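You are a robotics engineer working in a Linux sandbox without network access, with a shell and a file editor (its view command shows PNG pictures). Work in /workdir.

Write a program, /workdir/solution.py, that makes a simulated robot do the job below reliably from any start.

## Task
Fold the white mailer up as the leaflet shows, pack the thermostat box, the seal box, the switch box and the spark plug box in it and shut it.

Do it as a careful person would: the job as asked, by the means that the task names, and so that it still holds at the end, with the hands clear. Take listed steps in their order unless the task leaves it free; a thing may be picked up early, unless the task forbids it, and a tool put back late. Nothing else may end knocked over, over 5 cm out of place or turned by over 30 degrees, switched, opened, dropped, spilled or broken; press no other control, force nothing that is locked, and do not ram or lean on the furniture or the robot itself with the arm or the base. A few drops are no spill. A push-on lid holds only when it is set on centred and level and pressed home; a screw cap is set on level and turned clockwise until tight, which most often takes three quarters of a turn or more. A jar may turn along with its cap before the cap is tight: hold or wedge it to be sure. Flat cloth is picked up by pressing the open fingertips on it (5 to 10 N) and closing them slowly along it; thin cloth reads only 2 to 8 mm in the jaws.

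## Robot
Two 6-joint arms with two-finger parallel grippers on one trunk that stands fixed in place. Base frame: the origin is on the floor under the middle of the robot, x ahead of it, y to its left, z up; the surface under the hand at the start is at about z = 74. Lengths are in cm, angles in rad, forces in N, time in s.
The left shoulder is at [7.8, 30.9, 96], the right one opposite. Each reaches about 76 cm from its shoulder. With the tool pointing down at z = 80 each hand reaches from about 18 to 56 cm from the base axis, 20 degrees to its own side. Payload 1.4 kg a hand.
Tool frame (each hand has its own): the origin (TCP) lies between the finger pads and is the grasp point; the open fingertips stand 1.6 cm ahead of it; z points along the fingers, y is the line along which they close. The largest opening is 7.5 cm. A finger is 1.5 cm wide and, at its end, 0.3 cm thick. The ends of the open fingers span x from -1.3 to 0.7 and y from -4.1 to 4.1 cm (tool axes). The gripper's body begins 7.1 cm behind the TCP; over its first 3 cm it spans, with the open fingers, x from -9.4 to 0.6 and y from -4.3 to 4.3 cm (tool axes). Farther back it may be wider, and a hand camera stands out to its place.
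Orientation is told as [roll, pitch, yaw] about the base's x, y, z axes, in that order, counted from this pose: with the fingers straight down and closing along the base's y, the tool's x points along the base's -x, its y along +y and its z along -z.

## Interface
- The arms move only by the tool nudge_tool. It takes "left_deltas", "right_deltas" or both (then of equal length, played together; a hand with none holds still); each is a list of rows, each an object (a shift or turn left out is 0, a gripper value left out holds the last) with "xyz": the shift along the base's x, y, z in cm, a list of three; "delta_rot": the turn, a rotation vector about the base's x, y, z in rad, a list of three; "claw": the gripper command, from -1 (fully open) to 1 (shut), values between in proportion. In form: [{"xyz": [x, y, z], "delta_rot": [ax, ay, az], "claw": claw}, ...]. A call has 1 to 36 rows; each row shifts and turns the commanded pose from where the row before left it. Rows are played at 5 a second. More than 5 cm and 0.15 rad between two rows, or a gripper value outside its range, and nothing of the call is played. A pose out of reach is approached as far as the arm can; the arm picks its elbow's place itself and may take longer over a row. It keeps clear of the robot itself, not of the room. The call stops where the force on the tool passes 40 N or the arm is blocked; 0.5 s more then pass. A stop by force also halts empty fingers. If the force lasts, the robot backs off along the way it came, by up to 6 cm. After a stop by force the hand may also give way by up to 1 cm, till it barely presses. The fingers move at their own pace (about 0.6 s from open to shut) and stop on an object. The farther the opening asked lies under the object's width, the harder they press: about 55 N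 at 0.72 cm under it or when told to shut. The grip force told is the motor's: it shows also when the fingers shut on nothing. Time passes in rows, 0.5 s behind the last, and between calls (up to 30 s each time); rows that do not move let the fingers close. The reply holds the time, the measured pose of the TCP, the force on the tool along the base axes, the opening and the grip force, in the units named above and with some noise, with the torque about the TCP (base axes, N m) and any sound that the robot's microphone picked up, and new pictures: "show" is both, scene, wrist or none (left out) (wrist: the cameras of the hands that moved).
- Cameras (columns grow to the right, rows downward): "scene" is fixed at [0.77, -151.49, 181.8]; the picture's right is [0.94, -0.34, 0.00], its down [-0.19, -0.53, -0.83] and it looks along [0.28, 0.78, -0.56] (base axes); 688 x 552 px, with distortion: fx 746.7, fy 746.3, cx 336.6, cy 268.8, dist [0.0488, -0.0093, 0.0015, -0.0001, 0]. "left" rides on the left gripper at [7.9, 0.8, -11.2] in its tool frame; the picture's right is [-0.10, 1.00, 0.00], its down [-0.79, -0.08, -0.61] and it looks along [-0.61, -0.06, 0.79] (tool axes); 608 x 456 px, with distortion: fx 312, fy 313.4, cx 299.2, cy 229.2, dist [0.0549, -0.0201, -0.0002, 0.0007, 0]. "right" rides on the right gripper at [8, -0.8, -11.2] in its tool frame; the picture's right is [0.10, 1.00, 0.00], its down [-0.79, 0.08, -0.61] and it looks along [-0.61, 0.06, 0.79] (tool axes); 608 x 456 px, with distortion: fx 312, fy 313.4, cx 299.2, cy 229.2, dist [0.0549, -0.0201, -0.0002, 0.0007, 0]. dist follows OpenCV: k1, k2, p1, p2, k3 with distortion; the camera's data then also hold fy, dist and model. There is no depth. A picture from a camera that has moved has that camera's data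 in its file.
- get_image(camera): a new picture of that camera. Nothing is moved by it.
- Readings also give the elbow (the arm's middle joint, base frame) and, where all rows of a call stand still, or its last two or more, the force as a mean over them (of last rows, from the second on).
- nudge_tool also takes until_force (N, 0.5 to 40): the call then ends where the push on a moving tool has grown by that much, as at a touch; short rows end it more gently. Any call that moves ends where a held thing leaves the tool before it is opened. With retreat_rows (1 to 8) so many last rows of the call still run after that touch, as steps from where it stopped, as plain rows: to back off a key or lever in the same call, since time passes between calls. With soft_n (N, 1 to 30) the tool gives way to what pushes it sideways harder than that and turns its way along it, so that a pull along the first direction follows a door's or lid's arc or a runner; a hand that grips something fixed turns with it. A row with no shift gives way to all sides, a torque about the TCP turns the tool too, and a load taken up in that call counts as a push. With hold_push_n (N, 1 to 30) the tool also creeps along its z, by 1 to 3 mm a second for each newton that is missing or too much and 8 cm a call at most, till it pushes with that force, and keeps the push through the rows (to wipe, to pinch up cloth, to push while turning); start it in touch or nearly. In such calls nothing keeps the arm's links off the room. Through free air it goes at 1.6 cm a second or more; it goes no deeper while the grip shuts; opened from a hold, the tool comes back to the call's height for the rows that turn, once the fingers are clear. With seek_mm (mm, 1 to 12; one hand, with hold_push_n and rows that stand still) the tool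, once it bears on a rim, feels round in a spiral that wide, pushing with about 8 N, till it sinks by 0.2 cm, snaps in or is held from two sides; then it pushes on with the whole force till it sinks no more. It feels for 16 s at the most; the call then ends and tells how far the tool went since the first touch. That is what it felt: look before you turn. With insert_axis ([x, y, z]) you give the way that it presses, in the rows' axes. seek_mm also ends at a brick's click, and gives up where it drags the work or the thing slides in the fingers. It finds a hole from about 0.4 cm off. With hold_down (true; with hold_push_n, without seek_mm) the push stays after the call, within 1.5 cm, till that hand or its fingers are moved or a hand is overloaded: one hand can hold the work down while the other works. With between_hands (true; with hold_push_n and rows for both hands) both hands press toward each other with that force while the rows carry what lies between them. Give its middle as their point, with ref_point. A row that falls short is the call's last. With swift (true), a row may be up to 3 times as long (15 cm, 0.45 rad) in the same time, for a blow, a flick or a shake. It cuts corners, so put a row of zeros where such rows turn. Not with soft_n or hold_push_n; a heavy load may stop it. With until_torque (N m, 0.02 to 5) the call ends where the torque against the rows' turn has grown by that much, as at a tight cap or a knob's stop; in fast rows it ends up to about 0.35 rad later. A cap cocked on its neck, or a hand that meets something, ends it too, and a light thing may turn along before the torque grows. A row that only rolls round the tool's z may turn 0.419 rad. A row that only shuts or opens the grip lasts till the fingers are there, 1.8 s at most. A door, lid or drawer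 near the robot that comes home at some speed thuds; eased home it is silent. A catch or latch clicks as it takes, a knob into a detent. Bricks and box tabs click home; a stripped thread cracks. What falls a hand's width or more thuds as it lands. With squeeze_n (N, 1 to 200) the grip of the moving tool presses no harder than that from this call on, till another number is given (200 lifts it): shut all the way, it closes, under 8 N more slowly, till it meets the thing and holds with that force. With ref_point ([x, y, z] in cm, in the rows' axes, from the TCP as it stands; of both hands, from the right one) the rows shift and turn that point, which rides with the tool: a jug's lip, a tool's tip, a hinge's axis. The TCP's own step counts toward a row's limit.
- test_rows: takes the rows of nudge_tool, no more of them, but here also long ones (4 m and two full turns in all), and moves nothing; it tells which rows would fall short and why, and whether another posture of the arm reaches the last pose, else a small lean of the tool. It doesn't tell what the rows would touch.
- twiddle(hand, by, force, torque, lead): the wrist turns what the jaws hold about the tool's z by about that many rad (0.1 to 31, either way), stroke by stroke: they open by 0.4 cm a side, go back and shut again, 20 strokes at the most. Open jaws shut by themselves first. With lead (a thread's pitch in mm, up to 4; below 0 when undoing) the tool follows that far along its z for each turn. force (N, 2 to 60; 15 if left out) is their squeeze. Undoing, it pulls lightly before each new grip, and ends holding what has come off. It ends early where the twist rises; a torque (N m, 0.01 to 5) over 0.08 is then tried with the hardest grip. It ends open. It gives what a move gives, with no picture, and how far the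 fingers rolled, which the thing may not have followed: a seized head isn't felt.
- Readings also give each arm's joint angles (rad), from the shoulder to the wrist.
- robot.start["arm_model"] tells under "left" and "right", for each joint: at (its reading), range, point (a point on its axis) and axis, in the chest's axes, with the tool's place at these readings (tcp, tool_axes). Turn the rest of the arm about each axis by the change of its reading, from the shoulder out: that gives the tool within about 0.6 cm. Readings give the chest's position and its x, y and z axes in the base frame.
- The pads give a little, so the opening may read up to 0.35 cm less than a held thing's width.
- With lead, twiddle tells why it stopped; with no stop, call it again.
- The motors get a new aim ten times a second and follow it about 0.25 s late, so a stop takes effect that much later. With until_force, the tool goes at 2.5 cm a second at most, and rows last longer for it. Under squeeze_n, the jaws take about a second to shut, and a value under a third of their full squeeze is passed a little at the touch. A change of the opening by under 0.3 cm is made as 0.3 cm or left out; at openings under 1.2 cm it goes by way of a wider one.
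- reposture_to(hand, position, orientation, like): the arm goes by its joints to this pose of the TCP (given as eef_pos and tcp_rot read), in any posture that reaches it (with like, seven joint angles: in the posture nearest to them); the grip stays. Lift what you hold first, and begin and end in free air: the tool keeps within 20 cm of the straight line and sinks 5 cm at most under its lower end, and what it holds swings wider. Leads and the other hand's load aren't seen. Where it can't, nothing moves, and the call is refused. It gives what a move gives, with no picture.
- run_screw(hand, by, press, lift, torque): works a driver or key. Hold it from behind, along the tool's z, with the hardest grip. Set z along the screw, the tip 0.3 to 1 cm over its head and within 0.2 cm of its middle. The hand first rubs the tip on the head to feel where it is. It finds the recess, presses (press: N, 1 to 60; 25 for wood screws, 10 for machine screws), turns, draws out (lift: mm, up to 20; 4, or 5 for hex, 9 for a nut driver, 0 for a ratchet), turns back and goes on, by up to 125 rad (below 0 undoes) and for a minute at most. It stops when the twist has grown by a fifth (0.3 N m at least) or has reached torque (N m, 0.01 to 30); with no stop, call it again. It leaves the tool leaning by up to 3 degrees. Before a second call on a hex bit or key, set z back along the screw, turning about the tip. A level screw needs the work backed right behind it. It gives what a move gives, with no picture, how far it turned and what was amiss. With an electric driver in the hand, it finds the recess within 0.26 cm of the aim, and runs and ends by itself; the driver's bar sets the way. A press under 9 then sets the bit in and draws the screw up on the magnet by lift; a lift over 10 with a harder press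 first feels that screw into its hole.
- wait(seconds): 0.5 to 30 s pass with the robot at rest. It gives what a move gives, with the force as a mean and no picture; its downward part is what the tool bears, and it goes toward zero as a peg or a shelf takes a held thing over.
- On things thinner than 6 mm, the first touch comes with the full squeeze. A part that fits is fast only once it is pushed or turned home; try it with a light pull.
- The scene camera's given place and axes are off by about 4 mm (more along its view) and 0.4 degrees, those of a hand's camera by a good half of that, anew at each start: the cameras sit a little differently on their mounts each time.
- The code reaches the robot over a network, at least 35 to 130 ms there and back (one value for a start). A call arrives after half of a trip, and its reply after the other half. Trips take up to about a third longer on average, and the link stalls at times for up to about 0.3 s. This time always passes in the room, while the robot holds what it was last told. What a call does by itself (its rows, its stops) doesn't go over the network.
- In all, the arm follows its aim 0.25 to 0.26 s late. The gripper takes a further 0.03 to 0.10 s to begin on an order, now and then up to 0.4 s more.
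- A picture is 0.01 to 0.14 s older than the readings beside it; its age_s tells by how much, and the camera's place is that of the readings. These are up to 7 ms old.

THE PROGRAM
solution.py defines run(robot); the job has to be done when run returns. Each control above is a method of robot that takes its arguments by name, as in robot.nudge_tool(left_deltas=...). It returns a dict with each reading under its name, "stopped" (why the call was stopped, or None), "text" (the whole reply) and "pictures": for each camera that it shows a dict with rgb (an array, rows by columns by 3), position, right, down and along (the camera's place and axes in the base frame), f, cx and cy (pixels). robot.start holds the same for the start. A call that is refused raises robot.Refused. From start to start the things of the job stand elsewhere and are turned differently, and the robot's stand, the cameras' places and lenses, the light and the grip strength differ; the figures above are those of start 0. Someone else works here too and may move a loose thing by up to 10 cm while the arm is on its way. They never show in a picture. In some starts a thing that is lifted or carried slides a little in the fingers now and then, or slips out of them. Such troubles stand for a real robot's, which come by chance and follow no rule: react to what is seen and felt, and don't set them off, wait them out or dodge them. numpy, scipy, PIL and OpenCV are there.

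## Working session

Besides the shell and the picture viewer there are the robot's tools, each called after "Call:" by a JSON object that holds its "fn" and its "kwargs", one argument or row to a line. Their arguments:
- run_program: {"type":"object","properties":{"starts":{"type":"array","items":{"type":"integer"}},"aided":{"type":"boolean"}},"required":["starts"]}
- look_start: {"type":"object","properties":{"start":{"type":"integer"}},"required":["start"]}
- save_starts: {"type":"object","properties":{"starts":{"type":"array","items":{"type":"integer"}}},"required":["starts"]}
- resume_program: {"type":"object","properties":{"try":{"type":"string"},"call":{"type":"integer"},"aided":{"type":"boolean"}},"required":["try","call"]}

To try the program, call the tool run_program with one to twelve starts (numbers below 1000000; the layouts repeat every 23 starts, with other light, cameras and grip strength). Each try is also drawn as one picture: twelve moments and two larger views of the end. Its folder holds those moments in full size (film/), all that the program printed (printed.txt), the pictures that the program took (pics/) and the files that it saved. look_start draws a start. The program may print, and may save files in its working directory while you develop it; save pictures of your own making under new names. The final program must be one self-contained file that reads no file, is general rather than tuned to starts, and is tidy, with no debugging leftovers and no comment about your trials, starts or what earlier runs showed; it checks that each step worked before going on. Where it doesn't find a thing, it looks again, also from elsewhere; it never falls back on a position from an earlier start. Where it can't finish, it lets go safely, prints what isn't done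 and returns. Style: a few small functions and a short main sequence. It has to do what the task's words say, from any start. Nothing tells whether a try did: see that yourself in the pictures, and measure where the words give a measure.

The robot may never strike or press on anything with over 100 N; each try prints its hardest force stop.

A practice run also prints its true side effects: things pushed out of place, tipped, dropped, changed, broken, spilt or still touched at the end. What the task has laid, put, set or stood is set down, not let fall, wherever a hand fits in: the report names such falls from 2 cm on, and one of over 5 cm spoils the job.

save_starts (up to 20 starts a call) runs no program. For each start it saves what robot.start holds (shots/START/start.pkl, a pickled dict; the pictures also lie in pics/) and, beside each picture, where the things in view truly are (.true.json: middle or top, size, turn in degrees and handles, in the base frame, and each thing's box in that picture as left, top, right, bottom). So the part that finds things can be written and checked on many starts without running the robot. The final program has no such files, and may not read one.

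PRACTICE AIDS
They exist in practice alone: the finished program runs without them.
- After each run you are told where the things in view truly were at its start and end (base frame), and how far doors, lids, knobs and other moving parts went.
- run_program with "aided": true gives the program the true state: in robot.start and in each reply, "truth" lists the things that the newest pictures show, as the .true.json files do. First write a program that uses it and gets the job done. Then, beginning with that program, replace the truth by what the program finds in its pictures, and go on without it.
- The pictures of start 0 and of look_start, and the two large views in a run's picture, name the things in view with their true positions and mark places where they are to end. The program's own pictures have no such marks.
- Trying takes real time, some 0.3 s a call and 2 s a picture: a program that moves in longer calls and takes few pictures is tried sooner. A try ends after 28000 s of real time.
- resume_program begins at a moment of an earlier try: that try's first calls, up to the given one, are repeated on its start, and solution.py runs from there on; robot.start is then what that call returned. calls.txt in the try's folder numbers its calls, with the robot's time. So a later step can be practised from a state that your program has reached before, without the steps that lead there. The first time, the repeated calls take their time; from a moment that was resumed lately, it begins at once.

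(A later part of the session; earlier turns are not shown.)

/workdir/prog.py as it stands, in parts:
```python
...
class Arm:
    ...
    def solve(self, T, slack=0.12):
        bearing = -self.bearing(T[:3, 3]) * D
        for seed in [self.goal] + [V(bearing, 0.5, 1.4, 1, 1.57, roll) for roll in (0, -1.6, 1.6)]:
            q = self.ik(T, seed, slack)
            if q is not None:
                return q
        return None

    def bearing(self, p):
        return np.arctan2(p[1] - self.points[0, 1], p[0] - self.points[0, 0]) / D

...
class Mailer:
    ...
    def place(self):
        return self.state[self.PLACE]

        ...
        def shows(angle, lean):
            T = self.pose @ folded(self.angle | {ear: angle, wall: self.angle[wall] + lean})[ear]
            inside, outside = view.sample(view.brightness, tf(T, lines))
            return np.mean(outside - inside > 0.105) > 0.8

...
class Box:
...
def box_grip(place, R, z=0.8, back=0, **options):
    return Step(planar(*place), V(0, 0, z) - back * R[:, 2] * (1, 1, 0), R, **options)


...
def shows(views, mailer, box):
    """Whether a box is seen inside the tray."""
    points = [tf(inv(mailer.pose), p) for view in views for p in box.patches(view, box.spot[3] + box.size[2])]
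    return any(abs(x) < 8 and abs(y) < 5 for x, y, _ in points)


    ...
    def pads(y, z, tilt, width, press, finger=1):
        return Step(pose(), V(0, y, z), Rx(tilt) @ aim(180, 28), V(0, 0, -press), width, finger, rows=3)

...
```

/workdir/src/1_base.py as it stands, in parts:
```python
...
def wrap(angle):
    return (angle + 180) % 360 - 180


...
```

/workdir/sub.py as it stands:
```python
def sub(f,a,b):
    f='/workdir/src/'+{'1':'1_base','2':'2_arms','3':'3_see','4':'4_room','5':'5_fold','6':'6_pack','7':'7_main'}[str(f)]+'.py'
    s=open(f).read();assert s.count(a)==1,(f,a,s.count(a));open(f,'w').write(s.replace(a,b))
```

Call:
{"fn": "resume_program", "kwargs": {
  "try": "078_start1108",
  "call": 135,
  "aided": true
}}

```text
start 1108: the program ran to its end; ended at 367 s after 106 calls; force stops 0; side effects: none; picture: runs/081_start1108/film.png
truly, at the start (base frame, cm): white mailer middle [46.0, -11.7, 74.1], turned -146.0 degrees; thermostat box middle [40.1, 29.8, 75.3], turned 40.0 degrees; white mailer inside top [46.2, -12.0, 74.3], turned -146.0 degrees; seal box middle [36.1, 10.7, 74.9], turned -91.0 degrees; switch box middle [37.8, -31.7, 75.3], turned 127.0 degrees; spark plug box middle [30.8, -39.3, 75.1], turned -169.0 degrees; white mailer right inner wall middle [31.0, -21.9, 74.1], turned to -0.0 degrees (shut 90.0, open 0.0); white mailer right wall top middle [33.6, -20.1, 74.1], turned to -0.0 degrees (shut 90.0, open 0.0); white mailer right outer wall middle [36.3, -18.3, 74.1], turned to -0.0 degrees (shut 90.0, open 0.0); white mailer right back ear middle [41.6, -24.2, 74.1], turned to 0.0 degrees (shut 90.0, open 0.0); white mailer right front ear middle [32.7, -11.2, 74.1], turned to -0.0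 degrees (shut 90.0, open 0.0); white mailer front wall middle [41.5, -5.0, 74.1], turned to 0.0 degrees (shut 90.0, open 0.0); white mailer right lid wing middle [46.9, -30.4, 74.1], turned to 0.0 degrees (shut 90.0, open 0.0); white mailer left front ear middle [50.4, 0.9, 74.1], turned to -0.0 degrees (shut 90.0, open 0.0); white mailer back wall middle [50.5, -18.3, 74.1], turned to -0.0 degrees (shut 90.0, open 0.0); white mailer lid middle [55.0, -24.9, 74.1], turned to -0.0 degrees (shut 90.0, open 0.0)
truly, at the end (base frame, cm): white mailer middle [39.7, -3.6, 74.2], turned -178.0 degrees; thermostat box middle [50.9, 43.5, 75.3], turned 110.0 degrees; white mailer inside top [39.7, -4.0, 74.3], turned -178.0 degrees; seal box middle [39.3, 46.4, 74.9], turned 28.0 degrees; switch box middle [59.8, -23.7, 75.3], turned -174.0 degrees; spark plug box middle [39.2, -47.6, 75.1], turned 152.0 degrees; white mailer lid middle [40.3, -19.5, 74.1], turned to 0.0 degrees (shut 90.0, open 0.0); white mailer tuck flap middle [40.6, -27.0, 74.2], turned to 0.2 degrees (shut 90.0, open 0.0); white mailer right lid wing middle [30.5, -19.9, 74.2], turned to 0.1 degrees (shut 90.0, open 0.0); white mailer back wall middle [40.0, -11.7, 74.2], turned to -0.0 degrees (shut 90.0, open 0.0); white mailer left lid wing middle [50.1, -19.2, 74.2], turned to 0.1 degrees (shut 90.0, open 0.0); white mailer right back ear middle [29.3, -11.9, 74.2], turned to 0.0 degrees (shut 90.0, open 0.0); white mailer left back ear middle [50.7, -11.1, 74.2], turned to 0.2 degrees (shut 90.0, open 0.0); white mailer front wall middle [39.4, 4.4, 74.2], turned to -0.0 degrees (shut 90.0, open 0.0); white mailer left front ear middle [50.2, 4.7, 74.2], turned to 0.0 degrees (shut 90.0, open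 0.0); white mailer right front ear middle [28.7, 3.9, 74.2], turned to 0.0 degrees (shut 90.0, open 0.0)
truly, parts that move: white mailer right inner wall turns from 90 (shut) to 0 (open) degrees: -0 at the start, -0 to -0 on the way, 0 at the end; white mailer right wall top turns from 90 (shut) to 0 (open) degrees: -0 at the start, -0 to -0 on the way, 0 at the end; white mailer right outer wall turns from 90 (shut) to 0 (open) degrees: -0 at the start, -0 to -0 on the way, 0 at the end; white mailer right back ear turns from 90 (shut) to 0 (open) degrees: 0 at the start, 0 to 0 on the way, 0 at the end; white mailer right front ear turns from 90 (shut) to 0 (open) degrees: -0 at the start, -0 to -0 on the way, 0 at the end; white mailer front wall turns from 90 (shut) to 0 (open) degrees: 0 at the start, 0 to 0 on the way, -0 at the end; white mailer right lid wing turns from 90 (shut) to 0 (open) degrees: 0 at the start, 0 to 0.1 on the way, 0.1 at the end; white mailer left front ear turns from 90 (shut) to 0 (open) degrees: -0 at the start, -0 to -0 on the way, 0 at the end
```

```bash
cd /workdir && grep -E "box|park|pick|set_down|STUCK|##" runs/081_start1108/log.txt | cut -c1-200 | head -70
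```

```text
34 t222 look:868>scan:907>travel:336>regain:346 | M(39.7 -3.6 -178 z0.2 t0) thermo(41.6 26.3 42 z2.6 t90) seal(39.3 46.4 28 z0.9 t0) switch(51.1 -47.3 158 z1.3 t0) spark(30.8 -39.3 -169 z1.1 t0) nail(
## 1 make room (call 38)
44   box thermo position:1091>make_room:1056>find:915 NO err(-41.60 -26.30 -42) cpu 0.1
44   box switch position:1091>make_room:1056>find:915 ok err(0.02 0.86 2) cpu 0.1
44   box seal b position:1091>make_room:1056>find:915 ok err(-1.88 1.02 2) cpu 0.1
44   box spark  position:1091>make_room:1056>find:915 ok err(-0.14 0.23 1) cpu 0.1
53   box thermo position:1091>make_room:1056>find:918 NO err(-41.60 -26.30 -42) cpu 0.3
53   box thermo position:1091>make_room:1056>find:918 ok err(-0.92 0.57 -88) cpu 0.9
53   box switch position:1091>make_room:1056>find:918 ok err(0.20 0.77 2) cpu 0.2
53   box seal b position:1091>make_room:1056>find:918 ok err(-1.88 1.02 2) cpu 0.4
53   box spark  position:1091>make_room:1056>find:918 ok err(-0.14 0.23 1) cpu 0.2
62   box thermo position:1096>make_room:1056>find:915 ok err(-1.22 0.65 -88) cpu 0.1
62   box switch position:1096>make_room:1056>find:915 ok err(-0.12 0.71 4) cpu 0.1
62   box seal b position:1096>make_room:1056>find:915 ok err(-1.69 1.03 0) cpu 0.1
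62   box spark  position:1096>make_room:1056>find:915 ok err(-0.19 0.16 1) cpu 0.1
63 t255 position:1096>make_room:1060>park:1040>pick:948>travel:340 L(0.4 -33.8 9.0)e(0.2 -0.1 0.0)F(-3 0 -0)o7.49 |  
64   box thermo position:1096>make_room:1060>park:1040>pick:950 ok err(-1.27 -0.16 82) cpu 0.1
65 t258 position:1096>make_room:1060>park:1040>pick:953 L(-2.3 -29.1 0.5)e(0.7 -0.1 -0.3)F(2 -2 6)o7.49 |  
66 t259 position:1096>make_room:1060>park:1040>pick:955>settle:452 L(-3.3 -29.2 1.0)e(-0.4 0.0 0.2)F(1 -1 0)o7.49 |  
67 t260 position:1096>make_room:1060>park:1040>pick:955>settle:452 L(-3.0 -29.3 0.7)e(-0.0 -0.0 -0.1)F(0 -1 2)o7.49 |  
68 t262 position:1096>make_room:1060>park:1040>pick:955>settle:452 L(-3.0 -29.2 0.7)e(0.1 0.0 -0.1)F(-1 0 -2)o7.49 |  
69 t263 position:1096>make_room:1060>park:1040>pick:955>settle:452 L(-3.1 -29.2 1.0)e(-0.1 -0.0 0.2)F(-1 -1 -2)o7.49 |  
70 t265 position:1096>make_room:1060>park:1040>pick:958>grip:458 L(-3.1 -29.2 1.0)e(-0.1 -0.0 0.2)F(-1 -1 1)o5.83 |  
71 t266 position:1096>make_room:1060>park:1040>pick:966>rise:861 L(-3.4 -29.2 5.2)e(-0.4 -0.0 0.2)F(-0 1 -2)o5.83 | thermo(41.9 26.4 42 z7.0 t91) 
72 t270 position:1096>make_room:1060>park:1042>set_down:976>travel:340 L(-10.6 -45.7 5.6)e(0.0 -0.2 -0.1)F(7 2 -0)o5.83 | thermo(49.9 42.5 111 z7.2 t39) 
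73 t272 position:1096>make_room:1060>park:1042>set_down:977 L(-11.0 -45.8 1.6)e(-0.4 -0.3 0.2)F(-1 0 1)o5.83 | thermo(50.2 43.0 112 z3.2 t39) 
74 t273 position:1096>make_room:1060>park:1042>set_down:981>release:972>grip:458 L(-11.0 -45.9 1.5)e(-0.3 -0.4 0.1)F(-1 0 1)o7.49 | thermo(50.9 43.5 110 z1.3 t0) 
75 t275 position:1096>make_room:1060>park:1042>set_down:982>rise:861 L(-10.6 -45.9 8.6)e(0.0 -0.4 -0.4)F(-1 -0 -2)o7.49 |  
81   box thermo position:1096>make_room:1056>find:915 ok err(-1.53 1.07 0) cpu 0.1
81   box switch position:1096>make_room:1056>find:915 ok err(0.08 0.71 4) cpu 0.1
81   box seal b position:1096>make_room:1056>find:915 ok err(-1.74 1.10 0) cpu 0.1
81   box spark  position:1096>make_room:1056>find:915 ok err(-0.03 0.18 1) cpu 0.1
82 t285 position:1096>make_room:1060>park:1040>pick:948>travel:340 R(-6.8 43.1 8.9)e(0.2 -0.0 -0.1)F(-1 0 2)o7.49 |  
83   box switch position:1096>make_room:1060>park:1040>pick:950 ok err(-0.08 0.73 2) cpu 0.0
84 t288 position:1096>make_room:1060>park:1040>pick:953 R(-9.4 44.2 0.7)e(0.2 0.0 -0.1)F(-1 -0 2)o5.83 |  
85 t290 position:1096>make_room:1060>park:1040>pick:958>grip:458 R(-9.4 44.2 0.7)e(0.2 0.1 -0.1)F(0 0 3)o3.17 |  
86 t292 position:1096>make_room:1060>park:1040>pick:966>rise:861 R(-10.1 44.4 5.2)e(-0.6 0.3 0.2)F(0 -0 -1)o3.17 | switch(51.8 -47.8 158 z5.7 t1) 
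87 t295 position:1096>make_room:1060>park:1042>set_down:976>travel:340 R(-18.9 20.8 4.8)e(0.1 -0.3 -0.2)F(6 1 1)o3.17 | switch(59.7 -23.6 -174 z5.4 t1) leafle(75.6 -0.3 -79 z13.3 t0) 
88 t296 position:1096>make_room:1060>park:1042>set_down:977 R(-19.0 20.8 0.8)e(-0.1 -0.2 0.0)F(-0 0 1)o3.17 | switch(59.8 -23.7 -174 z1.4 t1) 
89 t298 position:1096>make_room:1060>park:1042>set_down:981>release:972>grip:458 R(-19.0 20.8 0.6)e(-0.1 -0.2 -0.2)F(-2 1 1)o5.76 |  
90 t299 position:1096>make_room:1060>park:1042>set_down:982>rise:861 R(-19.5 20.8 8.7)e(-0.5 -0.2 -0.3)F(1 1 -2)o5.76 |  
96   box thermo position:1096>make_room:1056>find:915 ok err(-1.59 1.06 0) cpu 0.1
96   box switch position:1096>make_room:1056>find:915 ok err(-0.62 0.76 4) cpu 0.1
96   box seal b position:1096>make_room:1056>find:915 ok err(-1.74 1.08 0) cpu 0.1
96   box spark  position:1096>make_room:1056>find:915 ok err(-0.11 0.17 1) cpu 0.1
97 t310 position:1096>make_room:1060>park:1040>pick:948>travel:340 R(11.4 35.7 9.4)e(-0.1 -0.0 0.4)F(-3 0 -0)o7.49 |  
98   box spark  position:1096>make_room:1060>park:1040>pick:950 ok err(-0.20 0.29 1) cpu 0.1
99 t313 position:1096>make_room:1060>park:1040>pick:953 R(10.6 35.5 0.7)e(0.2 0.0 -0.1)F(0 1 2)o4.90 |  
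100 t316 position:1096>make_room:1060>park:1040>pick:958>grip:458 R(10.6 35.5 0.7)e(0.2 -0.0 -0.1)F(-1 1 4)o2.23 |  
101 t318 position:1096>make_room:1060>park:1040>pick:966>rise:861 R(10.1 35.7 5.4)e(-0.2 0.2 0.4)F(0 -0 -0)o0.00 | spark(32.4 -39.9 -170 z1.1 t0) >>['stopped in row 3 (right hand): the held thing left
STUCK position:1096>make_room:1060>park:1040>pick:966>rise:861>stopped_row:441 stopped in row 3 (right hand): the held thing left the tool; the commanded pose is now the measured one
115   box thermo position:1091>make_room:1056>find:915 ok err(-1.45 1.13 0) cpu 0.1
115   box switch position:1091>make_room:1056>find:915 ok err(-0.66 0.98 4) cpu 0.1
115   box seal b position:1091>make_room:1056>find:915 ok err(-1.63 1.20 2) cpu 0.1
115   box spark  position:1091>make_room:1056>find:915 ok err(-0.05 0.17 2) cpu 0.1
124   box thermo position:1096>make_room:1056>find:915 ok err(-1.52 1.05 0) cpu 0.1
124   box switch position:1096>make_room:1056>find:915 ok err(-0.76 0.99 2) cpu 0.1
124   box seal b position:1096>make_room:1056>find:915 ok err(-1.70 1.07 0) cpu 0.1
124   box spark  position:1096>make_room:1056>find:915 ok err(-0.15 0.29 2) cpu 0.1
125 t348 position:1096>make_room:1060>park:1040>pick:948>travel:340 R(9.7 36.5 9.3)e(-0.3 0.1 0.3)F(-3 1 -0)o7.49 |  
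126   box spark  position:1096>make_room:1060>park:1040>pick:950 ok err(-0.21 0.30 0) cpu 0.1
127 t351 position:1096>make_room:1060>park:1040>pick:953 R(8.8 36.4 0.6)e(-0.0 0.2 -0.2)F(1 -0 1)o4.86 |  
128 t353 position:1096>make_room:1060>park:1040>pick:958>grip:458 R(8.9 36.4 0.4)e(0.1 0.1 -0.4)F(1 0 3)o2.27 | spark(32.4 -40.1 -172 z1.2 t0) 
129 t355 position:1096>make_room:1060>park:1040>pick:966>rise:861 R(7.8 36.7 5.3)e(-1.0 0.5 0.3)F(0 -0 -2)o2.27 | spark(33.4 -40.4 -172 z5.9 t2) 
130 t357 position:1096>make_room:1060>park:1042>set_down:976>travel:340 R(2.6 44.2 4.8)e(0.2 0.2 -0.2)F(4 -1 -0)o2.27 | spark(39.0 -47.5 152 z5.5 t0) 
131 t359 position:1096>make_room:1060>park:1042>set_down:977 R(2.4 44.1 0.8)e(0.0 0.2 0.0)F(-0 1 1)o2.27 | spark(39.2 -47.6 152 z1.4 t0) 
132 t360 position:1096>make_room:1060>park:1042>set_down:981>release:972>grip:458 R(2.4 44.1 0.8)e(-0.0 0.2 0.0)F(-1 -0 2)o4.86 | spark(39.2 -47.6 152 z1.1 t0) 
133 t361 position:1096>make_room:1060>park:1042>set_down:982>rise:861 R(1.9 44.4 8.9)e(-0.5 0.4 -0.1)F(0 -1 -1)o4.86 |  
139   box thermo position:1096>make_room:1056>find:915 ok err(-1.43 1.17 -2) cpu 0.1
139   box switch position:1096>make_room:1056>find:915 ok err(-0.62 0.98 2) cpu 0.1
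```

View /workdir/runs/081_start1108/film.png

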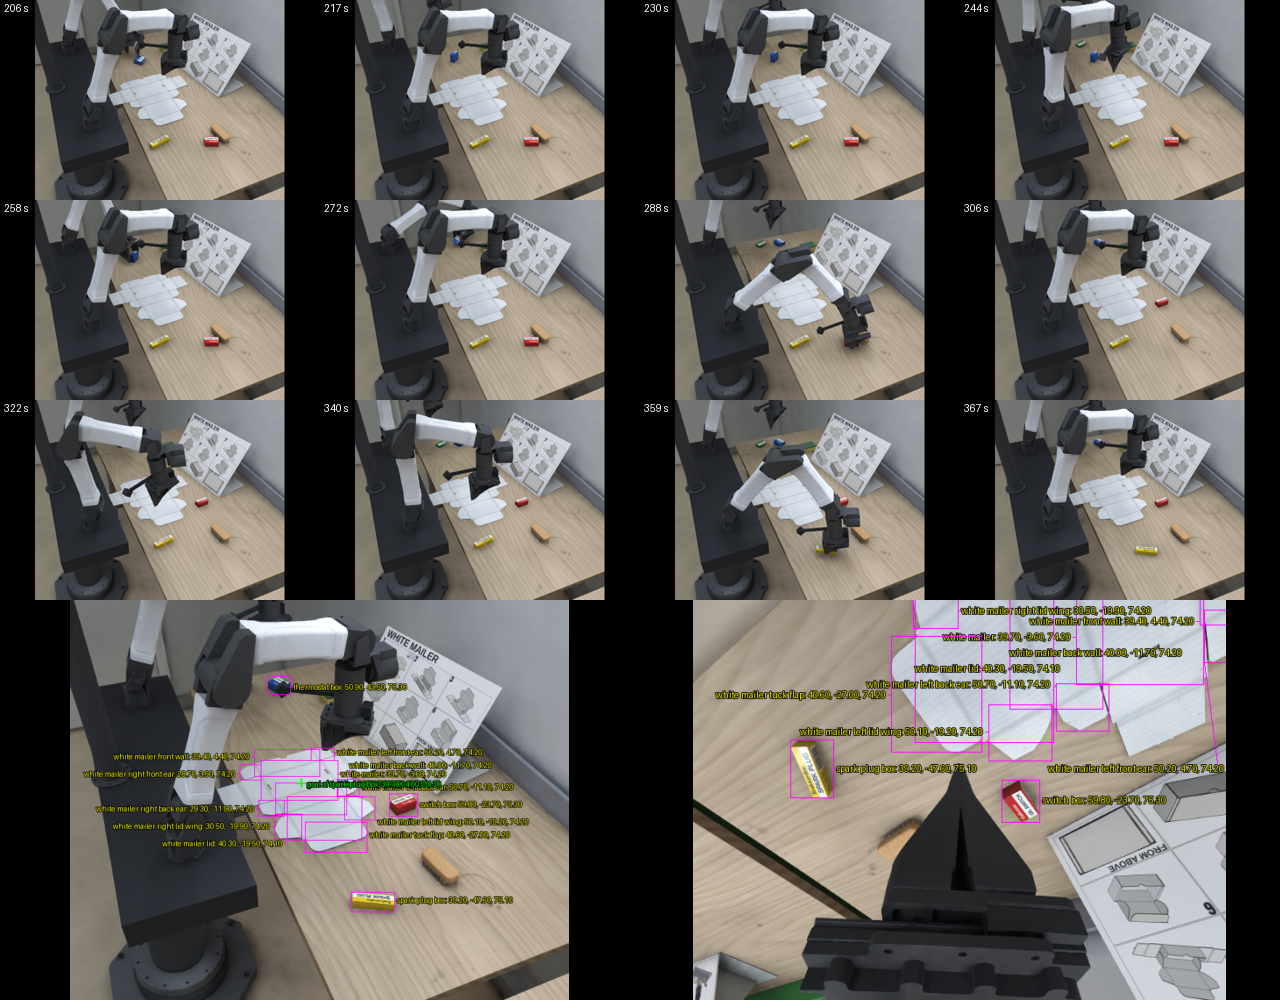

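```bash
cd /workdir && grep -E "   box " runs/079_start1108/log.txt | cut -c1-120 | head -12; awk 'length>120{print FILENAME": "FNR": "$0}' src/*.py
```

```text
39   box thermo position:1055>make_room:1020>find:898 ok err(-1.44 0.61 0) cpu 0.1
39   box switch position:1055>make_room:1020>find:898 ok err(-0.27 0.53 3) cpu 0.1
39   box seal b position:1055>make_room:1020>find:898 ok err(-1.27 0.63 1) cpu 0.0
39   box spark  position:1055>make_room:1020>find:898 ok err(-0.02 0.25 1) cpu 0.1
41   box switch position:1055>make_room:1024>park:1004>pick:933 ok err(-0.30 0.55 3) cpu 0.0
54   box thermo position:1055>make_room:1020>find:898 ok err(-1.44 1.19 0) cpu 0.1
54   box switch position:1055>make_room:1020>find:898 ok err(0.33 0.34 -2) cpu 0.1
54   box seal b position:1055>make_room:1020>find:898 ok err(-1.19 0.62 1) cpu 0.0
54   box spark  position:1055>make_room:1020>find:898 ok err(-0.16 0.29 1) cpu 0.1
56   box seal b position:1055>make_room:1024>park:1004>pick:933 ok err(-0.99 0.91 1) cpu 0.1
69   box thermo position:1055>make_room:1020>find:898 ok err(-1.65 0.68 0) cpu 0.1
69   box switch position:1055>make_room:1020>find:898 ok err(0.93 0.34 0) cpu 0.1
src/4_room.py: 101:             and all(arm.solve(box_grip(place, R, *where).T, 0.02) is not None for where in ((0.8, 0), (9.5, 0), (9, 7))))
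src/4_room.py: 106:     headings = sorted(range(0, 360, period), key=lambda heading: abs(wrap(box.place[2] + heading - arm.bearing(box.place))))
src/6_pack.py: 143:     feed = [pads(-4.2, 7.1, 20, 4.2, 2), pads(-4.4, 6.9, 17, 3.7, 3), pads(-5.9, 7, 8, 5.2, 3), pads(-6.5, 6, 3, 5.2, 4)]
src/6_pack.py: 154:     return mailer.angle['lid'] > 85 and mailer.angle['tuck'] > 75 and not any(shows(views, mailer, box) for box in boxes)
src/7_main.py: 79:         Box('spark plug box', (8.5, 2.3, 2.3), lambda blue, green: (blue < -0.25) & (green > 0.06), (2.9, 2.1, 0.7, 2.9), 20)]
```

```bash
cd /workdir && cat > e17.py <<'E'
from sub import sub
sub(4,"""    return (x > 19.5 and (abs(y) > 18 or mailer.angle['back'] < 35)
            and all(arm.solve(box_grip(place, R, *where).T, 0.02) is not None for where in ((0.8, 0), (9.5, 0), (9, 7))))
""","""    poses = [box_grip(place, R, z, back).T for z, back in ((0.8, 0), (9.5, 0), (9, 7))]
    return (x > 19.5 and (abs(y) > 18 or mailer.angle['back'] < 35)
            and all(arm.solve(T, 0.02) is not None for T in poses))
""")
sub(4,"""    headings = sorted(range(0, 360, period), key=lambda heading: abs(wrap(box.place[2] + heading - arm.bearing(box.place))))
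""","""    straight = arm.bearing(box.place) - box.place[2]
    headings = sorted(range(0, 360, period), key=lambda heading: abs(wrap(heading - straight)))
""")
sub(6,"""    feed = [pads(-4.2, 7.1, 20, 4.2, 2), pads(-4.4, 6.9, 17, 3.7, 3), pads(-5.9, 7, 8, 5.2, 3), pads(-6.5, 6, 3, 5.2, 4)]
""","""    feed = [pads(-4.2, 7.1, 20, 4.2, 2), pads(-4.4, 6.9, 17, 3.7, 3),
            pads(-5.9, 7, 8, 5.2, 3), pads(-6.5, 6, 3, 5.2, 4)]
""")
sub(6,"""    return mailer.angle['lid'] > 85 and mailer.angle['tuck'] > 75 and not any(shows(views, mailer, box) for box in boxes)
""","""    hidden = not any(shows(views, mailer, box) for box in boxes)
    return hidden and mailer.angle['lid'] > 85 and mailer.angle['tuck'] > 75
""")
sub(7,"""(green > 0.06), (2.9, 2.1, 0.7, 2.9), 20)]""","""(green > 0.06),
            (2.9, 2.1, 0.7, 2.9), lean=20)]""")
E
python3 e17.py && ./build final && cat src/1_base.py src/5_fold.py
```

```text
"""Fold the white mailer, pack the four boxes in it and shut it.

The hand cameras follow the mailer's outline, which also tells the errors of both arms.
Each wall is folded well past upright, since the card springs back, while the other hand
holds the work. Lengths are in cm, forces in N, and angles in degrees except at the joints.
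"""
import itertools
import re
from contextlib import suppress

import cv2
import numpy as np
from scipy.linalg import block_diag
from scipy.spatial.transform import Rotation

D = np.pi / 180
TABLE = 74.0


class Stuck(Exception):
    """A step could not be carried through."""


# ---------------------------------------------------------------- geometry

def V(*values):
    return np.array(values, float)


def rotation(vector):
    return cv2.Rodrigues(np.asarray(vector, float))[0]


def rotvec(R):
    return Rotation.from_matrix(R).as_rotvec()


def Rx(angle):
    return rotation([angle * D, 0, 0])


def Ry(angle):
    return rotation([0, angle * D, 0])


def Rz(angle):
    return rotation([0, 0, angle * D])


def frame(p=(0, 0, 0), R=np.eye(3)):
    T = np.eye(4)
    T[:3, :3], T[:3, 3] = R, p
    return T


def inv(T):
    return frame(-T[:3, :3].T @ T[:3, 3], T[:3, :3].T)


def tf(T, points):
    return np.asarray(points, float) @ T[:3, :3].T + T[:3, 3]


def planar(x, y, yaw):
    return frame([x, y, TABLE], Rz(yaw))


def about(p, R):
    """The turn R about the point p."""
    return frame(p, R) @ frame(-V(*p))


def between(A, B, share):
    turn = rotation(share * rotvec(B[:3, :3] @ A[:3, :3].T))
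    return frame(A[:3, 3] * (1 - share) + B[:3, 3] * share, turn @ A[:3, :3])


def gap(A, B):
    """Distance and angle (rad) between two poses."""
    return np.linalg.norm(A[:3, 3] - B[:3, 3]), np.linalg.norm(rotvec(B[:3, :3] @ A[:3, :3].T))


def polar(angle, radius):
    return V(radius * np.cos(angle * D), 0, radius * np.sin(angle * D))


def wrap(angle):
    return (angle + 180) % 360 - 180


def handedness(T):
    return np.sign(np.linalg.det(T))


WORLD = np.eye(4)
FLOOR = planar(0, 0, 0)
MIRROR = np.diag([-1., 1, 1, 1])
DOWN = np.diag([-1., 1, -1])


def aim(heading, lean, spin=0):
    """Tool axes for fingers that lean from straight down towards a heading."""
    return Rz(heading) @ Ry(-lean) @ Rz(spin) @ DOWN


# ---------------------------------------------------------------- the mailer's shape

def symmetric(half):
    return half + [(-x, y) for x, y in half[::-1]]


def blank():
    """Panels of the flat blank: parent, a point of the crease, heading from it, outline.

    The origin is the middle of the bottom and y points to the lid. Of the paired panels,
    those on the +x side begin with '+'.
    """
    panels = {
        'bottom': (None, (0, 0), 0, symmetric([(8.83, -5.15), (8.83, 5.15)])),
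        'front': ('bottom', (0, -5.15), -90, symmetric([(8.49, -10.85), (8.49, -5.15)])),
        'back': ('bottom', (0, 5.15), 90, symmetric([(8.49, 5.15), (8.49, 10.95)])),
        'lid': ('back', (0, 10.95), 90, symmetric([(7.72, 10.95), (7.72, 20.91)])),
        'tuck': ('lid', (0, 20.91), 90, symmetric(
            [(7.35, 20.91), (7.35, 23.8), (7.04, 24.95), (6.2, 25.8), (5.03, 26.1)]))}
    ear = [(8.49, 5.4), (12.9, 5.4), (13.3, 5.85), (13.3, 9.13), (10.85, 10.55), (8.49, 10.72)]
    wing = [(7.72, 11.2), (8.9, 11.42), (10, 12.03), (11.1, 13.1), (12.7, 15.42), (12.7, 18.5),
            (7.72, 20.15)]
    for side, sign in (('+', 1), ('-', -1)):
        for name, parent, outline in (
                ('front ear', 'front', [(x, -y) for x, y in ear]),
                ('back ear', 'back', ear),
                ('outer', 'bottom', [(8.83, -5.24), (14.64, -5.24), (14.64, 5.24), (8.83, 5.24)]),
                ('top', side + 'outer', [(14.64, -4.8), (15.32, -4.8), (15.32, 4.8), (14.64, 4.8)]),
                ('inner', side + 'top', [(15.32, -4.8), (20.95, -4.55), (20.95, 4.55), (15.32, 4.8)]),
                ('wing', 'lid', wing)):
            outline = [(sign * x, y) for x, y in outline]
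            panels[side + name] = (parent, (outline[0][0], 0), 90 - 90 * sign, outline)
    return panels


PANELS = blank()
FLAPS = list(PANELS)[1:]
THICK = 0.3
HINGES = {name: frame([*p, THICK / 2], Rz(heading)) for name, (_, p, heading, _) in PANELS.items()}


def folded(angles):
    """For each panel, where its points in the flat blank go at these crease angles."""
    places = {'bottom': WORLD}
    for name in FLAPS:
        fold = HINGES[name] @ frame(R=Ry(-angles.get(name, 0))) @ inv(HINGES[name])
        places[name] = places[PANELS[name][0]] @ fold
    return places


def crease(name, places):
    """Frame on a crease: x runs out along the unfolded flap, z the way it folds."""
    return places[PANELS[name][0]] @ HINGES[name]


def carried_by(name):
    """A flap and all panels that turn with it."""
    return [name] + [n for child in FLAPS if PANELS[child][0] == name for n in carried_by(child)]


# ---------------------------------------------------------------- folding the walls

def arms_of(bot, direction):
    """The arm on the side to which a direction points, and the other one."""
    return bot.arms if direction[1] > 0 else bot.arms[::-1]


def peel(bot, mailer, flap):
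    """Raise a flat flap's edge: one pad presses behind the crease, the other draws the edge to it."""
    arm = arms_of(bot, mailer.pose[:3, 1])[0]
    y, way, length, inside = (-5.15, 1, 5.7, 1.05) if flap == 'front' else (20.91, -1, 5.19, 1.3)

    def at(slope, width, z=0, press=0, **options):
        C = mailer.pose @ frame([-3, y, 0], Rz(90 * way))
        R = Ry(slope - 2.3) @ aim(0, 0, -90 * way)
        return Step(C, V(inside, 0, THICK + z), R, V(0, 0, -press), width, way, **options)

    lift = [V(inside, 0, 0) + polar(angle, length) for angle in np.linspace(5, 45, 9)]
    lift = [(np.arctan2(z, x) / D, np.hypot(x, z)) for x, _, z in lift]
    for squeeze in (15, 12, 18, 15):
        approach(bot, mailer, arm, lambda: at(10 * way, OPEN, 6.5))
        bot.move(arm, at(0, OPEN, 2.5), at(0, OPEN, 1.5), speed=6, free=True)
        bot.settle(arm)
        bot.move(arm, at(0, OPEN), at(0, OPEN, 0, 23, rows=3, twist=(0, -20, 0)), speed=2)
        bot.move(arm, at(0, inside + length, 0, 23, twist=(0, -20, 0), ask=0), rest=4, squeeze_n=squeeze)
        bot.move(arm, *[at(*pose, 0, 23, twist=(0, 30, 0), ask=length - 1.2) for pose in lift], speed=8, rest=0)
        held, slope = arm.opening > length - 0.8, lift[-1][0]
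        bot.wait(2 if held else 0.5)
        bot.move(arm, at(slope, OPEN, 0, 23), at(slope, OPEN), at(slope, OPEN, 5), speed=8, rest=0, squeeze_n=200)
        mailer.touched(0.7)
        mailer.expect({flap: 18 if held else 6}, 6)
        if held:
            return
    raise Stuck(f'the edge of the {flap} flap does not come up')


def sweep(bot, arm, C, tool, radius, start, end, load, most):
    """Push a flap round its crease C and hold it there; the push grows while the fingertip lags."""
    goal, at, arm.load = start, start, load
    for _ in range(16):
        last, goal = goal, min(end, max(goal, at + 28))
        bot.move(arm, *[Step(C, polar(t, radius) - polar(t + 90, 0.45), tool(t),
                             along=polar(t + 90 - (last - at) / 2, 1 / radius))
                        for t in np.linspace(last, goal, 4)[1:]], speed=8, rest=0)
        x, _, z = tf(inv(C), arm.tip(arm.q)[:3, 3])
        at = wrap(np.arctan2(z, x) / D - 90) + 90 + np.arctan2(0.45, radius) / D
        if at > end - 2.5:
            break
        normal = C[:3, :3] @ polar(at + 90, 1)
        stiffness = radius ** 2 / (normal @ arm.compliance() @ normal)
        arm.load = np.clip(arm.load + 0.7 * (goal - at) * D * stiffness, 0, most)
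    bot.wait(3)


def slide_under(bot, mailer, arm, name, shift, R, edge):
    """Bring the shut fingertips along the table under a raised edge; returns the crease's frame."""
    def C():
        return mailer.crease(name) @ frame([0, shift, 0])

    approach(bot, mailer, arm, lambda: Step(C(), V(edge + 3.2, 0, 7), R, w=0))
    bot.move(arm, Step(C(), V(edge + 1.7, 0, 1), R), Step(C(), V(edge + 1.2, 0, 0.35), R), speed=8, free=True)
    bot.move(arm, Step(C(), V(edge - 1.1, 0, 0.35), R))
    return C()


def fold_back(bot, mailer):
    """Lift the lid by its tuck flap, reach under it and fold the back wall."""
    mailer.face(V(1, 0, 0))
    arm, holder = arms_of(bot, mailer.pose[:3, 1])
    flat = mailer.angle['back'] < 35
    for flap in ('front', 'tuck'):
        if flat and mailer.angle[flap] < 11:
            peel(bot, mailer, flap)

    def hold(z, push=(0, 0, 0)):
        return Step(mailer.pose, V(0, -2.8, THICK + z), aim(80, 54, -90), push, w=0, rows=3)

    def tool(t):
        return aim(193, np.interp(t, (90, 150), (58, 42)), 90)

    go_home(bot, arm)
    approach(bot, mailer, holder, lambda: hold(7))
    bot.move(holder, hold(1), hold(0), hold(0, (0, 4, -21)), speed=5)
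    C = mailer.crease('back')
    if flat:
        C = slide_under(bot, mailer, arm, 'back', 0, tool(0), 20.9)
        path = [*zip(np.linspace(5, 92, 12), np.linspace(19.8, 18.4, 12)), (75, 19), (55, 19.5), (35, 18)]
        bot.move(arm, *[Step(C, polar(*point), tool(0)) for point in path], speed=12, rest=0)
    else:
        bot.travel({arm: Step(C, V(24, 0, 7), tool(0), w=0)})
    bot.move(arm, Step(C, polar(12, 12), tool(0)), Step(C, V(4.7, 0, 0.8), tool(0)), speed=12)
    sweep(bot, arm, C, tool, 4.6, 30, 163, 14, 80)
    bot.move(arm, *[Step(C, polar(t, 5), tool(t)) for t in (150, 130, 110, 90, 65)],
             Step(C, V(14, 0, 3), tool(0)), Step(C, V(22, 0, 14), tool(0)), speed=9, rest=0)
    rise(bot, [holder], 10)
    mailer.touched()
    mailer.expect({'back': 90, 'lid': 0, 'tuck': 15, '+back ear': -28, '-back ear': -28}, 8)
    mailer.expect({'+wing': 0, '-wing': 0}, 3)
    look(bot, mailer, 'back')
    return mailer.angle['back'] > 78


def fold_front(bot, mailer):
    """The holder comes in leaning away from the lid, and only stands up once it presses."""
    mailer.face(V(1, 0, 0))
    holder, arm = arms_of(bot, mailer.pose[:3, 1])
    if mailer.angle['front'] < 11:
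        peel(bot, mailer, 'front')

    def hold(x, y, z, tilt=18, push=(0, 0, 0)):
        return Step(mailer.pose, V(x, y, z), Rx(tilt) @ aim(-5, 25, 5), push, w=0, rows=3)

    def tool(t):
        return aim(168, np.interp(t, (60, 150), (60, 55)), -90)

    approach(bot, mailer, holder, lambda: hold(-4, -3, 26, 0))
    bot.move(holder, hold(-3.5, -3, 16, 9), hold(-2.5, -1, 7), hold(-1, 1.3, 1.3), speed=12, free=True)
    bot.move(holder, hold(-1, 1.3, THICK), hold(-1, 1.3, THICK, 18, (0, 0, -14)), speed=3, rest=0)
    bot.move(holder, hold(-1, 1.3, THICK, 0, (0, -3, -16)), speed=7)
    C = slide_under(bot, mailer, arm, 'front', 1.5, tool(0), 5.7)
    sweep(bot, arm, C, tool, 4.6, 15, 150, 12, 80)
    bot.move(arm, *[Step(C, polar(t, 5), tool(t)) for t in (130, 110, 90, 65)],
             Step(C, V(9, 0, 12), tool(0)), speed=8, rest=0)
    bot.move(holder, hold(-1, 1.3, THICK, 16, (0, 0, -12)), hold(-1, 1.3, THICK, 16), hold(-2.5, 0.5, 7, 16),
             hold(-3.5, -3, 16, 9), hold(-4, -3, 26, 0), speed=12, rest=0)
    mailer.touched()
    mailer.expect({'front': 85, '+front ear': -8, '-front ear': -8}, 8)
    look(bot, mailer, 'front')
    return 70 < mailer.angle['front'] < 110


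def front_grip(pose, z=0, **options):
    return Step(pose, V(-4, -5.15, 3.1 + z), aim(0, 28), **options)


def wall_grip(pose, y=-1, z=2.2, **options):
    return Step(pose, V(8.49, y, z), Rx(30) @ aim(180, 0, -90), **options)


def take_front(bot, mailer, arm):
    """Grip the front wall, turn the tray's front to the robot and press it on the table."""
    def wall():
        return mailer.pose @ frame([0, -4.5 * np.cos(mailer.angle['front'] * D), 0])

    approach(bot, mailer, arm, lambda: front_grip(wall(), 20, w=4))
    bot.move(arm, front_grip(wall(), 5), speed=12, free=True)
    bot.move(arm, front_grip(wall()), speed=6)
    bot.grip(arm, 0, squeeze=40)
    if not 0.1 < arm.opening < 0.6:
        raise Stuck('the front wall is not in the fingers')
    start, end = planar(*mailer.place), planar(*TRAY)
    poses = [between(start, end, share) @ mailer.mirror for share in np.linspace(0, 1, 7)]
    bot.move(arm, *[front_grip(pose, 0.3) for pose in poses], speed=12)
    bot.move(arm, front_grip(poses[-1]), front_grip(poses[-1], push=(0, 0, -16), rows=3), speed=5)
    mailer.touched(1, TRAY)
    mailer.expect({'front': 90}, 2)


def leave_front(bot, mailer, arm):
    bot.move(arm, here(arm), rest=0)
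    bot.grip(arm, 3)
    bot.move(arm, front_grip(mailer.pose @ frame([-2, 0, 0]), 5),
             front_grip(mailer.pose @ frame([-10, -2, 0]), 12), speed=12, rest=0)


def take_wall(bot, mailer, arm):
    """Grip the finished wall on the -x side and press it on the table."""
    def side():
        return mailer.pose @ MIRROR

    approach(bot, mailer, arm, lambda: wall_grip(side() @ frame([5, 0, 0]), -4, 12, w=3.4))
    bot.move(arm, wall_grip(side(), -2, 7.5), wall_grip(side()), speed=8, free=True)
    bot.grip(arm, 0, squeeze=40)
    if not 0.6 < arm.opening < 1.3:
        raise Stuck('the side wall is not in the fingers')
    bot.move(arm, wall_grip(side(), push=(0, 0, -15), rows=3))
    mailer.touched(0.4)


def leave_wall(bot, pose, arm):
    bot.move(arm, here(arm), rest=0)
    bot.grip(arm, 2.6)
    bot.move(arm, wall_grip(pose, -2.5, 8), wall_grip(pose @ frame([5, 0, 0]), -5, 13), speed=10, rest=0)


def backstop(mailer, arm, y=5.9, x=0, z=3):
    """The shut fingertips behind the back wall, from this arm's side and as slantwise as it reaches."""
    side = mailer.pose @ (WORLD if mailer.pose[:3, 0] @ arm.own[:3, 1] < 0 else MIRROR)
    for heading in range(195, 179, -3):
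        q = arm.solve(Step(side, V(11, 8.3, 3), aim(heading, 55, -90)).T, 0.01)
        if q is not None and q[3] < 1.28:
            break
    return Step(side, V(x, y, z), aim(heading, 55, -90), w=0)


def brace(bot, mailer, arm, x=0, y=5.9):
    bot.travel({arm: backstop(mailer, arm, 6.8, 16, 6)})
    bot.move(arm, backstop(mailer, arm, 8.3, 11), backstop(mailer, arm, 8.3, 7), backstop(mailer, arm, y, x), speed=10)


def unbrace(bot, mailer, arm):
    bot.move(arm, backstop(mailer, arm, 7, 6), backstop(mailer, arm, 6.8, 15, 7), speed=10, rest=0)


def stand_back(bot, mailer, arm):
    """Push the back wall upright again after its ear has bent it back."""
    for y in (5.1, 4.6, 4.1):
        brace(bot, mailer, arm, 6, y)
        unbrace(bot, mailer, arm)
        bot.travel({arm: side_grip(mailer, V(17, 0, 7), 58, tilt=12)})
        mailer.expect({'back': 88}, 8)
        mailer.expect({'lid': 0}, 1.5)
        check_place(bot, mailer, arm)
        if mailer.angle['back'] > 85:
            return


def fold_in(bot, mailer, arm, flap, y, radius, axes, start, end):
    """Fold an ear or a wing in from the +x side; axes gives the tool's in the mailer's frame."""
    def C():
        return mailer.crease(flap) @ frame([0, y, 0])

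    def tool(t):
        return C()[:3, :3].T @ mailer.pose[:3, :3] @ axes(np.clip(t / 90, 0, 1))

    approach(bot, mailer, arm, lambda: Step(C(), polar(start, 4.1) + polar(start + 18, 7), tool(0), w=0))
    bot.move(arm, Step(C(), polar(start, 4.1), tool(0)), speed=8, free=True)
    sweep(bot, arm, C(), tool, radius, start, end, 3, 25)
    bot.move(arm, *[Step(C(), polar(t, radius + 0.1), tool(t)) for t in (125, 100, 70)],
             Step(C(), V(9, 0, 4.5), tool(70)), speed=9, rest=0)
    mailer.expect({flap: 87}, 6)


def fold_ears(bot, mailer, arm):
    """Fold both ears in, again if one is not seen to stay there, and push them square."""
    def at(x, z):
        return Step(mailer.pose, V(x, 0, z), aim(180, 55), w=4)

    ears = {'+front ear': (-7.9, 3.1, lambda share: aim(180, 55)),
            '+back ear': (8.2, 3.7, lambda share: aim(168 - 30 * share, 55, 14 - 10 * share))}
    out = {flap: min(mailer.angle[flap], -5) for flap in ears}
    for _ in range(3):
        for flap, angle in out.items():
            fold_in(bot, mailer, arm, flap, *ears[flap], angle - 24, 152)
        bot.travel({arm: at(24, 7)})
        view = bot.view(arm)
        mailer.update(view)
        out = {flap: angle for flap, angle in out.items() if not mailer.ear_is_in(view, flap)}
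        if not out:
            break
    bot.move(arm, at(14, 5), at(11.5, 2.8), at(7.6, 2.8), at(12, 3.5), speed=9, rest=0)


def side_grip(mailer, p, lean, width=0, push=(0, 0, 0), tilt=30):
    """The inner fingertip at p, counted from the crease of the +x side flap."""
    return Step(mailer.crease('+outer') @ frame([0, -1, 0]), p, Rx(tilt) @ aim(180, lean, -90), push, w=width, finger=1)


def raise_side(bot, mailer, arm, holder, tip):
    """Bring the side flap up and over the ears; the holder tips the tray to let a finger under it."""
    def low(x, z):
        return side_grip(mailer, V(x, 0, z), 58, tilt=12)

    def up(u):
        t = 25 + 67 * u
        return side_grip(mailer, polar(t, 10.4 - 1.5 * u) - polar(t + 90, 0.4), 58 - 28 * u, 4.2 * u * u,
                         polar(t + 90, 1), 12 + 18 * u)

    def over(t):
        radius, width = np.interp(t, (140, 195), (3.1, 2.1)), np.interp(t, (170, 195), (4.2, 3.3))
        return side_grip(mailer, V(0, 0, 5.81) + polar(t, radius) - polar(t + 90, 0.35), 43 - t / 7, width,
                         polar(t + 90, 3.5 + bot.retrying))

    approach(bot, mailer, arm, lambda: low(17, 7))
    rest, tipped = here(holder), mailer.pose @ tip @ inv(mailer.pose) @ here(holder).T
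    pressing = here(holder, push=(0, 0, -17), rows=3)
    bot.move(holder, rest, Step(WORLD, tipped[:3, 3], tipped[:3, :3]), speed=6)
    bot.move(arm, low(15, 1.2), low(10.6, 0.8), speed=7, free=True)
    bot.both({arm: [low(10.6, 2.5)], holder: [rest, pressing]}, speed=5)
    bot.move(arm, *map(up, np.linspace(0, 1, 6)), speed=10, rest=0)
    bot.move(arm, *map(over, (110, 130, 150, 170, 185, 195)), speed=4, rest=0)


def catch_side(bot, mailer, arm):
    """Stand a rolled side flap that has sprung back up again, with a finger on either side of it."""
    def astride(angle, out=0):
        return side_grip(mailer, polar(angle + 21, 6) + polar(angle, out), 105 - angle, 3.7, tilt=angle / 3)

    start = min(mailer.angle['+outer'], 90)
    approach(bot, mailer, arm, lambda: astride(start, 8))
    bot.move(arm, astride(start, 2), *[astride(angle) for angle in np.linspace(start, 90, 5)], speed=5, rest=0)


def roll(bot, mailer, arm):
    """Push the end of the side flap down inside the tray; tells whether it is then pinched to the wall."""
    path = ((-2.6, 4, 10, (1, 0, -3)), (-2.8, 2.4, 3, (1, 0, -1)), (-3, 1.1, 0, (0, 0, 0)))
    mailer.expect({'+outer': 51, '+top': 48, '+inner': 64}, 8)
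    bot.move(arm, *[side_grip(mailer, V(x, 0, z), lean, 3.3, push) for x, z, lean, push in path], speed=4, rest=0)
    bot.move(arm, side_grip(mailer, V(-2.3, 0, 1.1), 0, 2.5), side_grip(mailer, V(-0.8, 0, 1.1), 0, 0.8),
             speed=2, rest=0, squeeze_n=35)
    bot.grip(arm, 0, squeeze=35)
    return arm.opening > 0.5


def seat(bot, mailer, arm):
    """Stroke the rolled wall down in a light grip until its tab clicks."""
    for squeeze, press in ((7, 14), (7, 18), (12, 22), (7, 18), (16, 24), (12, 22)):
        with suppress(Stuck):
            bot.grip(arm, 1.5)
            bot.move(arm, wall_grip(mailer.pose, z=2.8), rest=0)
            bot.grip(arm, 0.9 - squeeze / 60, squeeze)
            bot.wait(0.5)
            bot.move(arm, wall_grip(mailer.pose, push=(0, 0, -press), rows=4))
            bot.move(arm, wall_grip(mailer.pose, z=1.8), rest=0)
        if 'click' in bot.heard:
            return True
    return False


def fold_side(bot, mailer, number):
    """Ears in and wall rolled on the +x side, holding the front wall or the finished side."""
    if mailer.locked_sides == number:
        return True
    first, flat = number == 1, mailer.angle['+outer'] < 25
    rolled = not flat and mailer.angle['+inner'] > 35
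    holder, arm = arms_of(bot, -(planar(*TRAY) @ mailer.mirror)[:3, 0])
    (take_front if first else take_wall)(bot, mailer, holder)
    check_place(bot, mailer, arm)
    if flat:
        fold_ears(bot, mailer, arm)
    if first:
        stand_back(bot, mailer, arm)
    bot.heard = ''
    if rolled:
        catch_side(bot, mailer, arm)
    else:
        raise_side(bot, mailer, arm, holder, about((-8.8, 5.15, 0), Rx(-5) @ Ry(-5)) if first else
                   about((-8.8, 0, 0), Ry(-7.5)) @ frame([0, 0, 0.3]))
    pinched = roll(bot, mailer, arm)
    bot.move(holder, here(holder, push=(0, 0, -6), rows=3))
    if pinched and seat(bot, mailer, arm):
        mailer.locked_sides = number
        mailer.expect({'+top': 83, '+inner': 97}, 0.3)
        mailer.expect(dict.fromkeys(('+outer', '+front ear', '+back ear', 'back', 'front'), 89.5), 0.3)
    leave_wall(bot, mailer.pose, arm)
    if first:
        leave_front(bot, mailer, holder)
    else:
        leave_wall(bot, mailer.pose @ MIRROR, holder)
    mailer.touched()
    look(bot, mailer, '+outer')
    if mailer.angle['+outer'] < 70:
        mailer.locked_sides = number - 1
    return mailer.locked_sides == number
```

```bash
cd /workdir && ./build final && cp solution.py bak/solution_082.py && rm -rf bak/src_082 && cp -r src bak/src_082 && awk 'length>120' solution.py | wc -l && EVERY=0 python3 mock.py 4 | tail -2
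```

```text
0
   not ok shut the lid
start 4 time 750 calls 343 pics 123 place [ 40.5   0.  -90. ]
```

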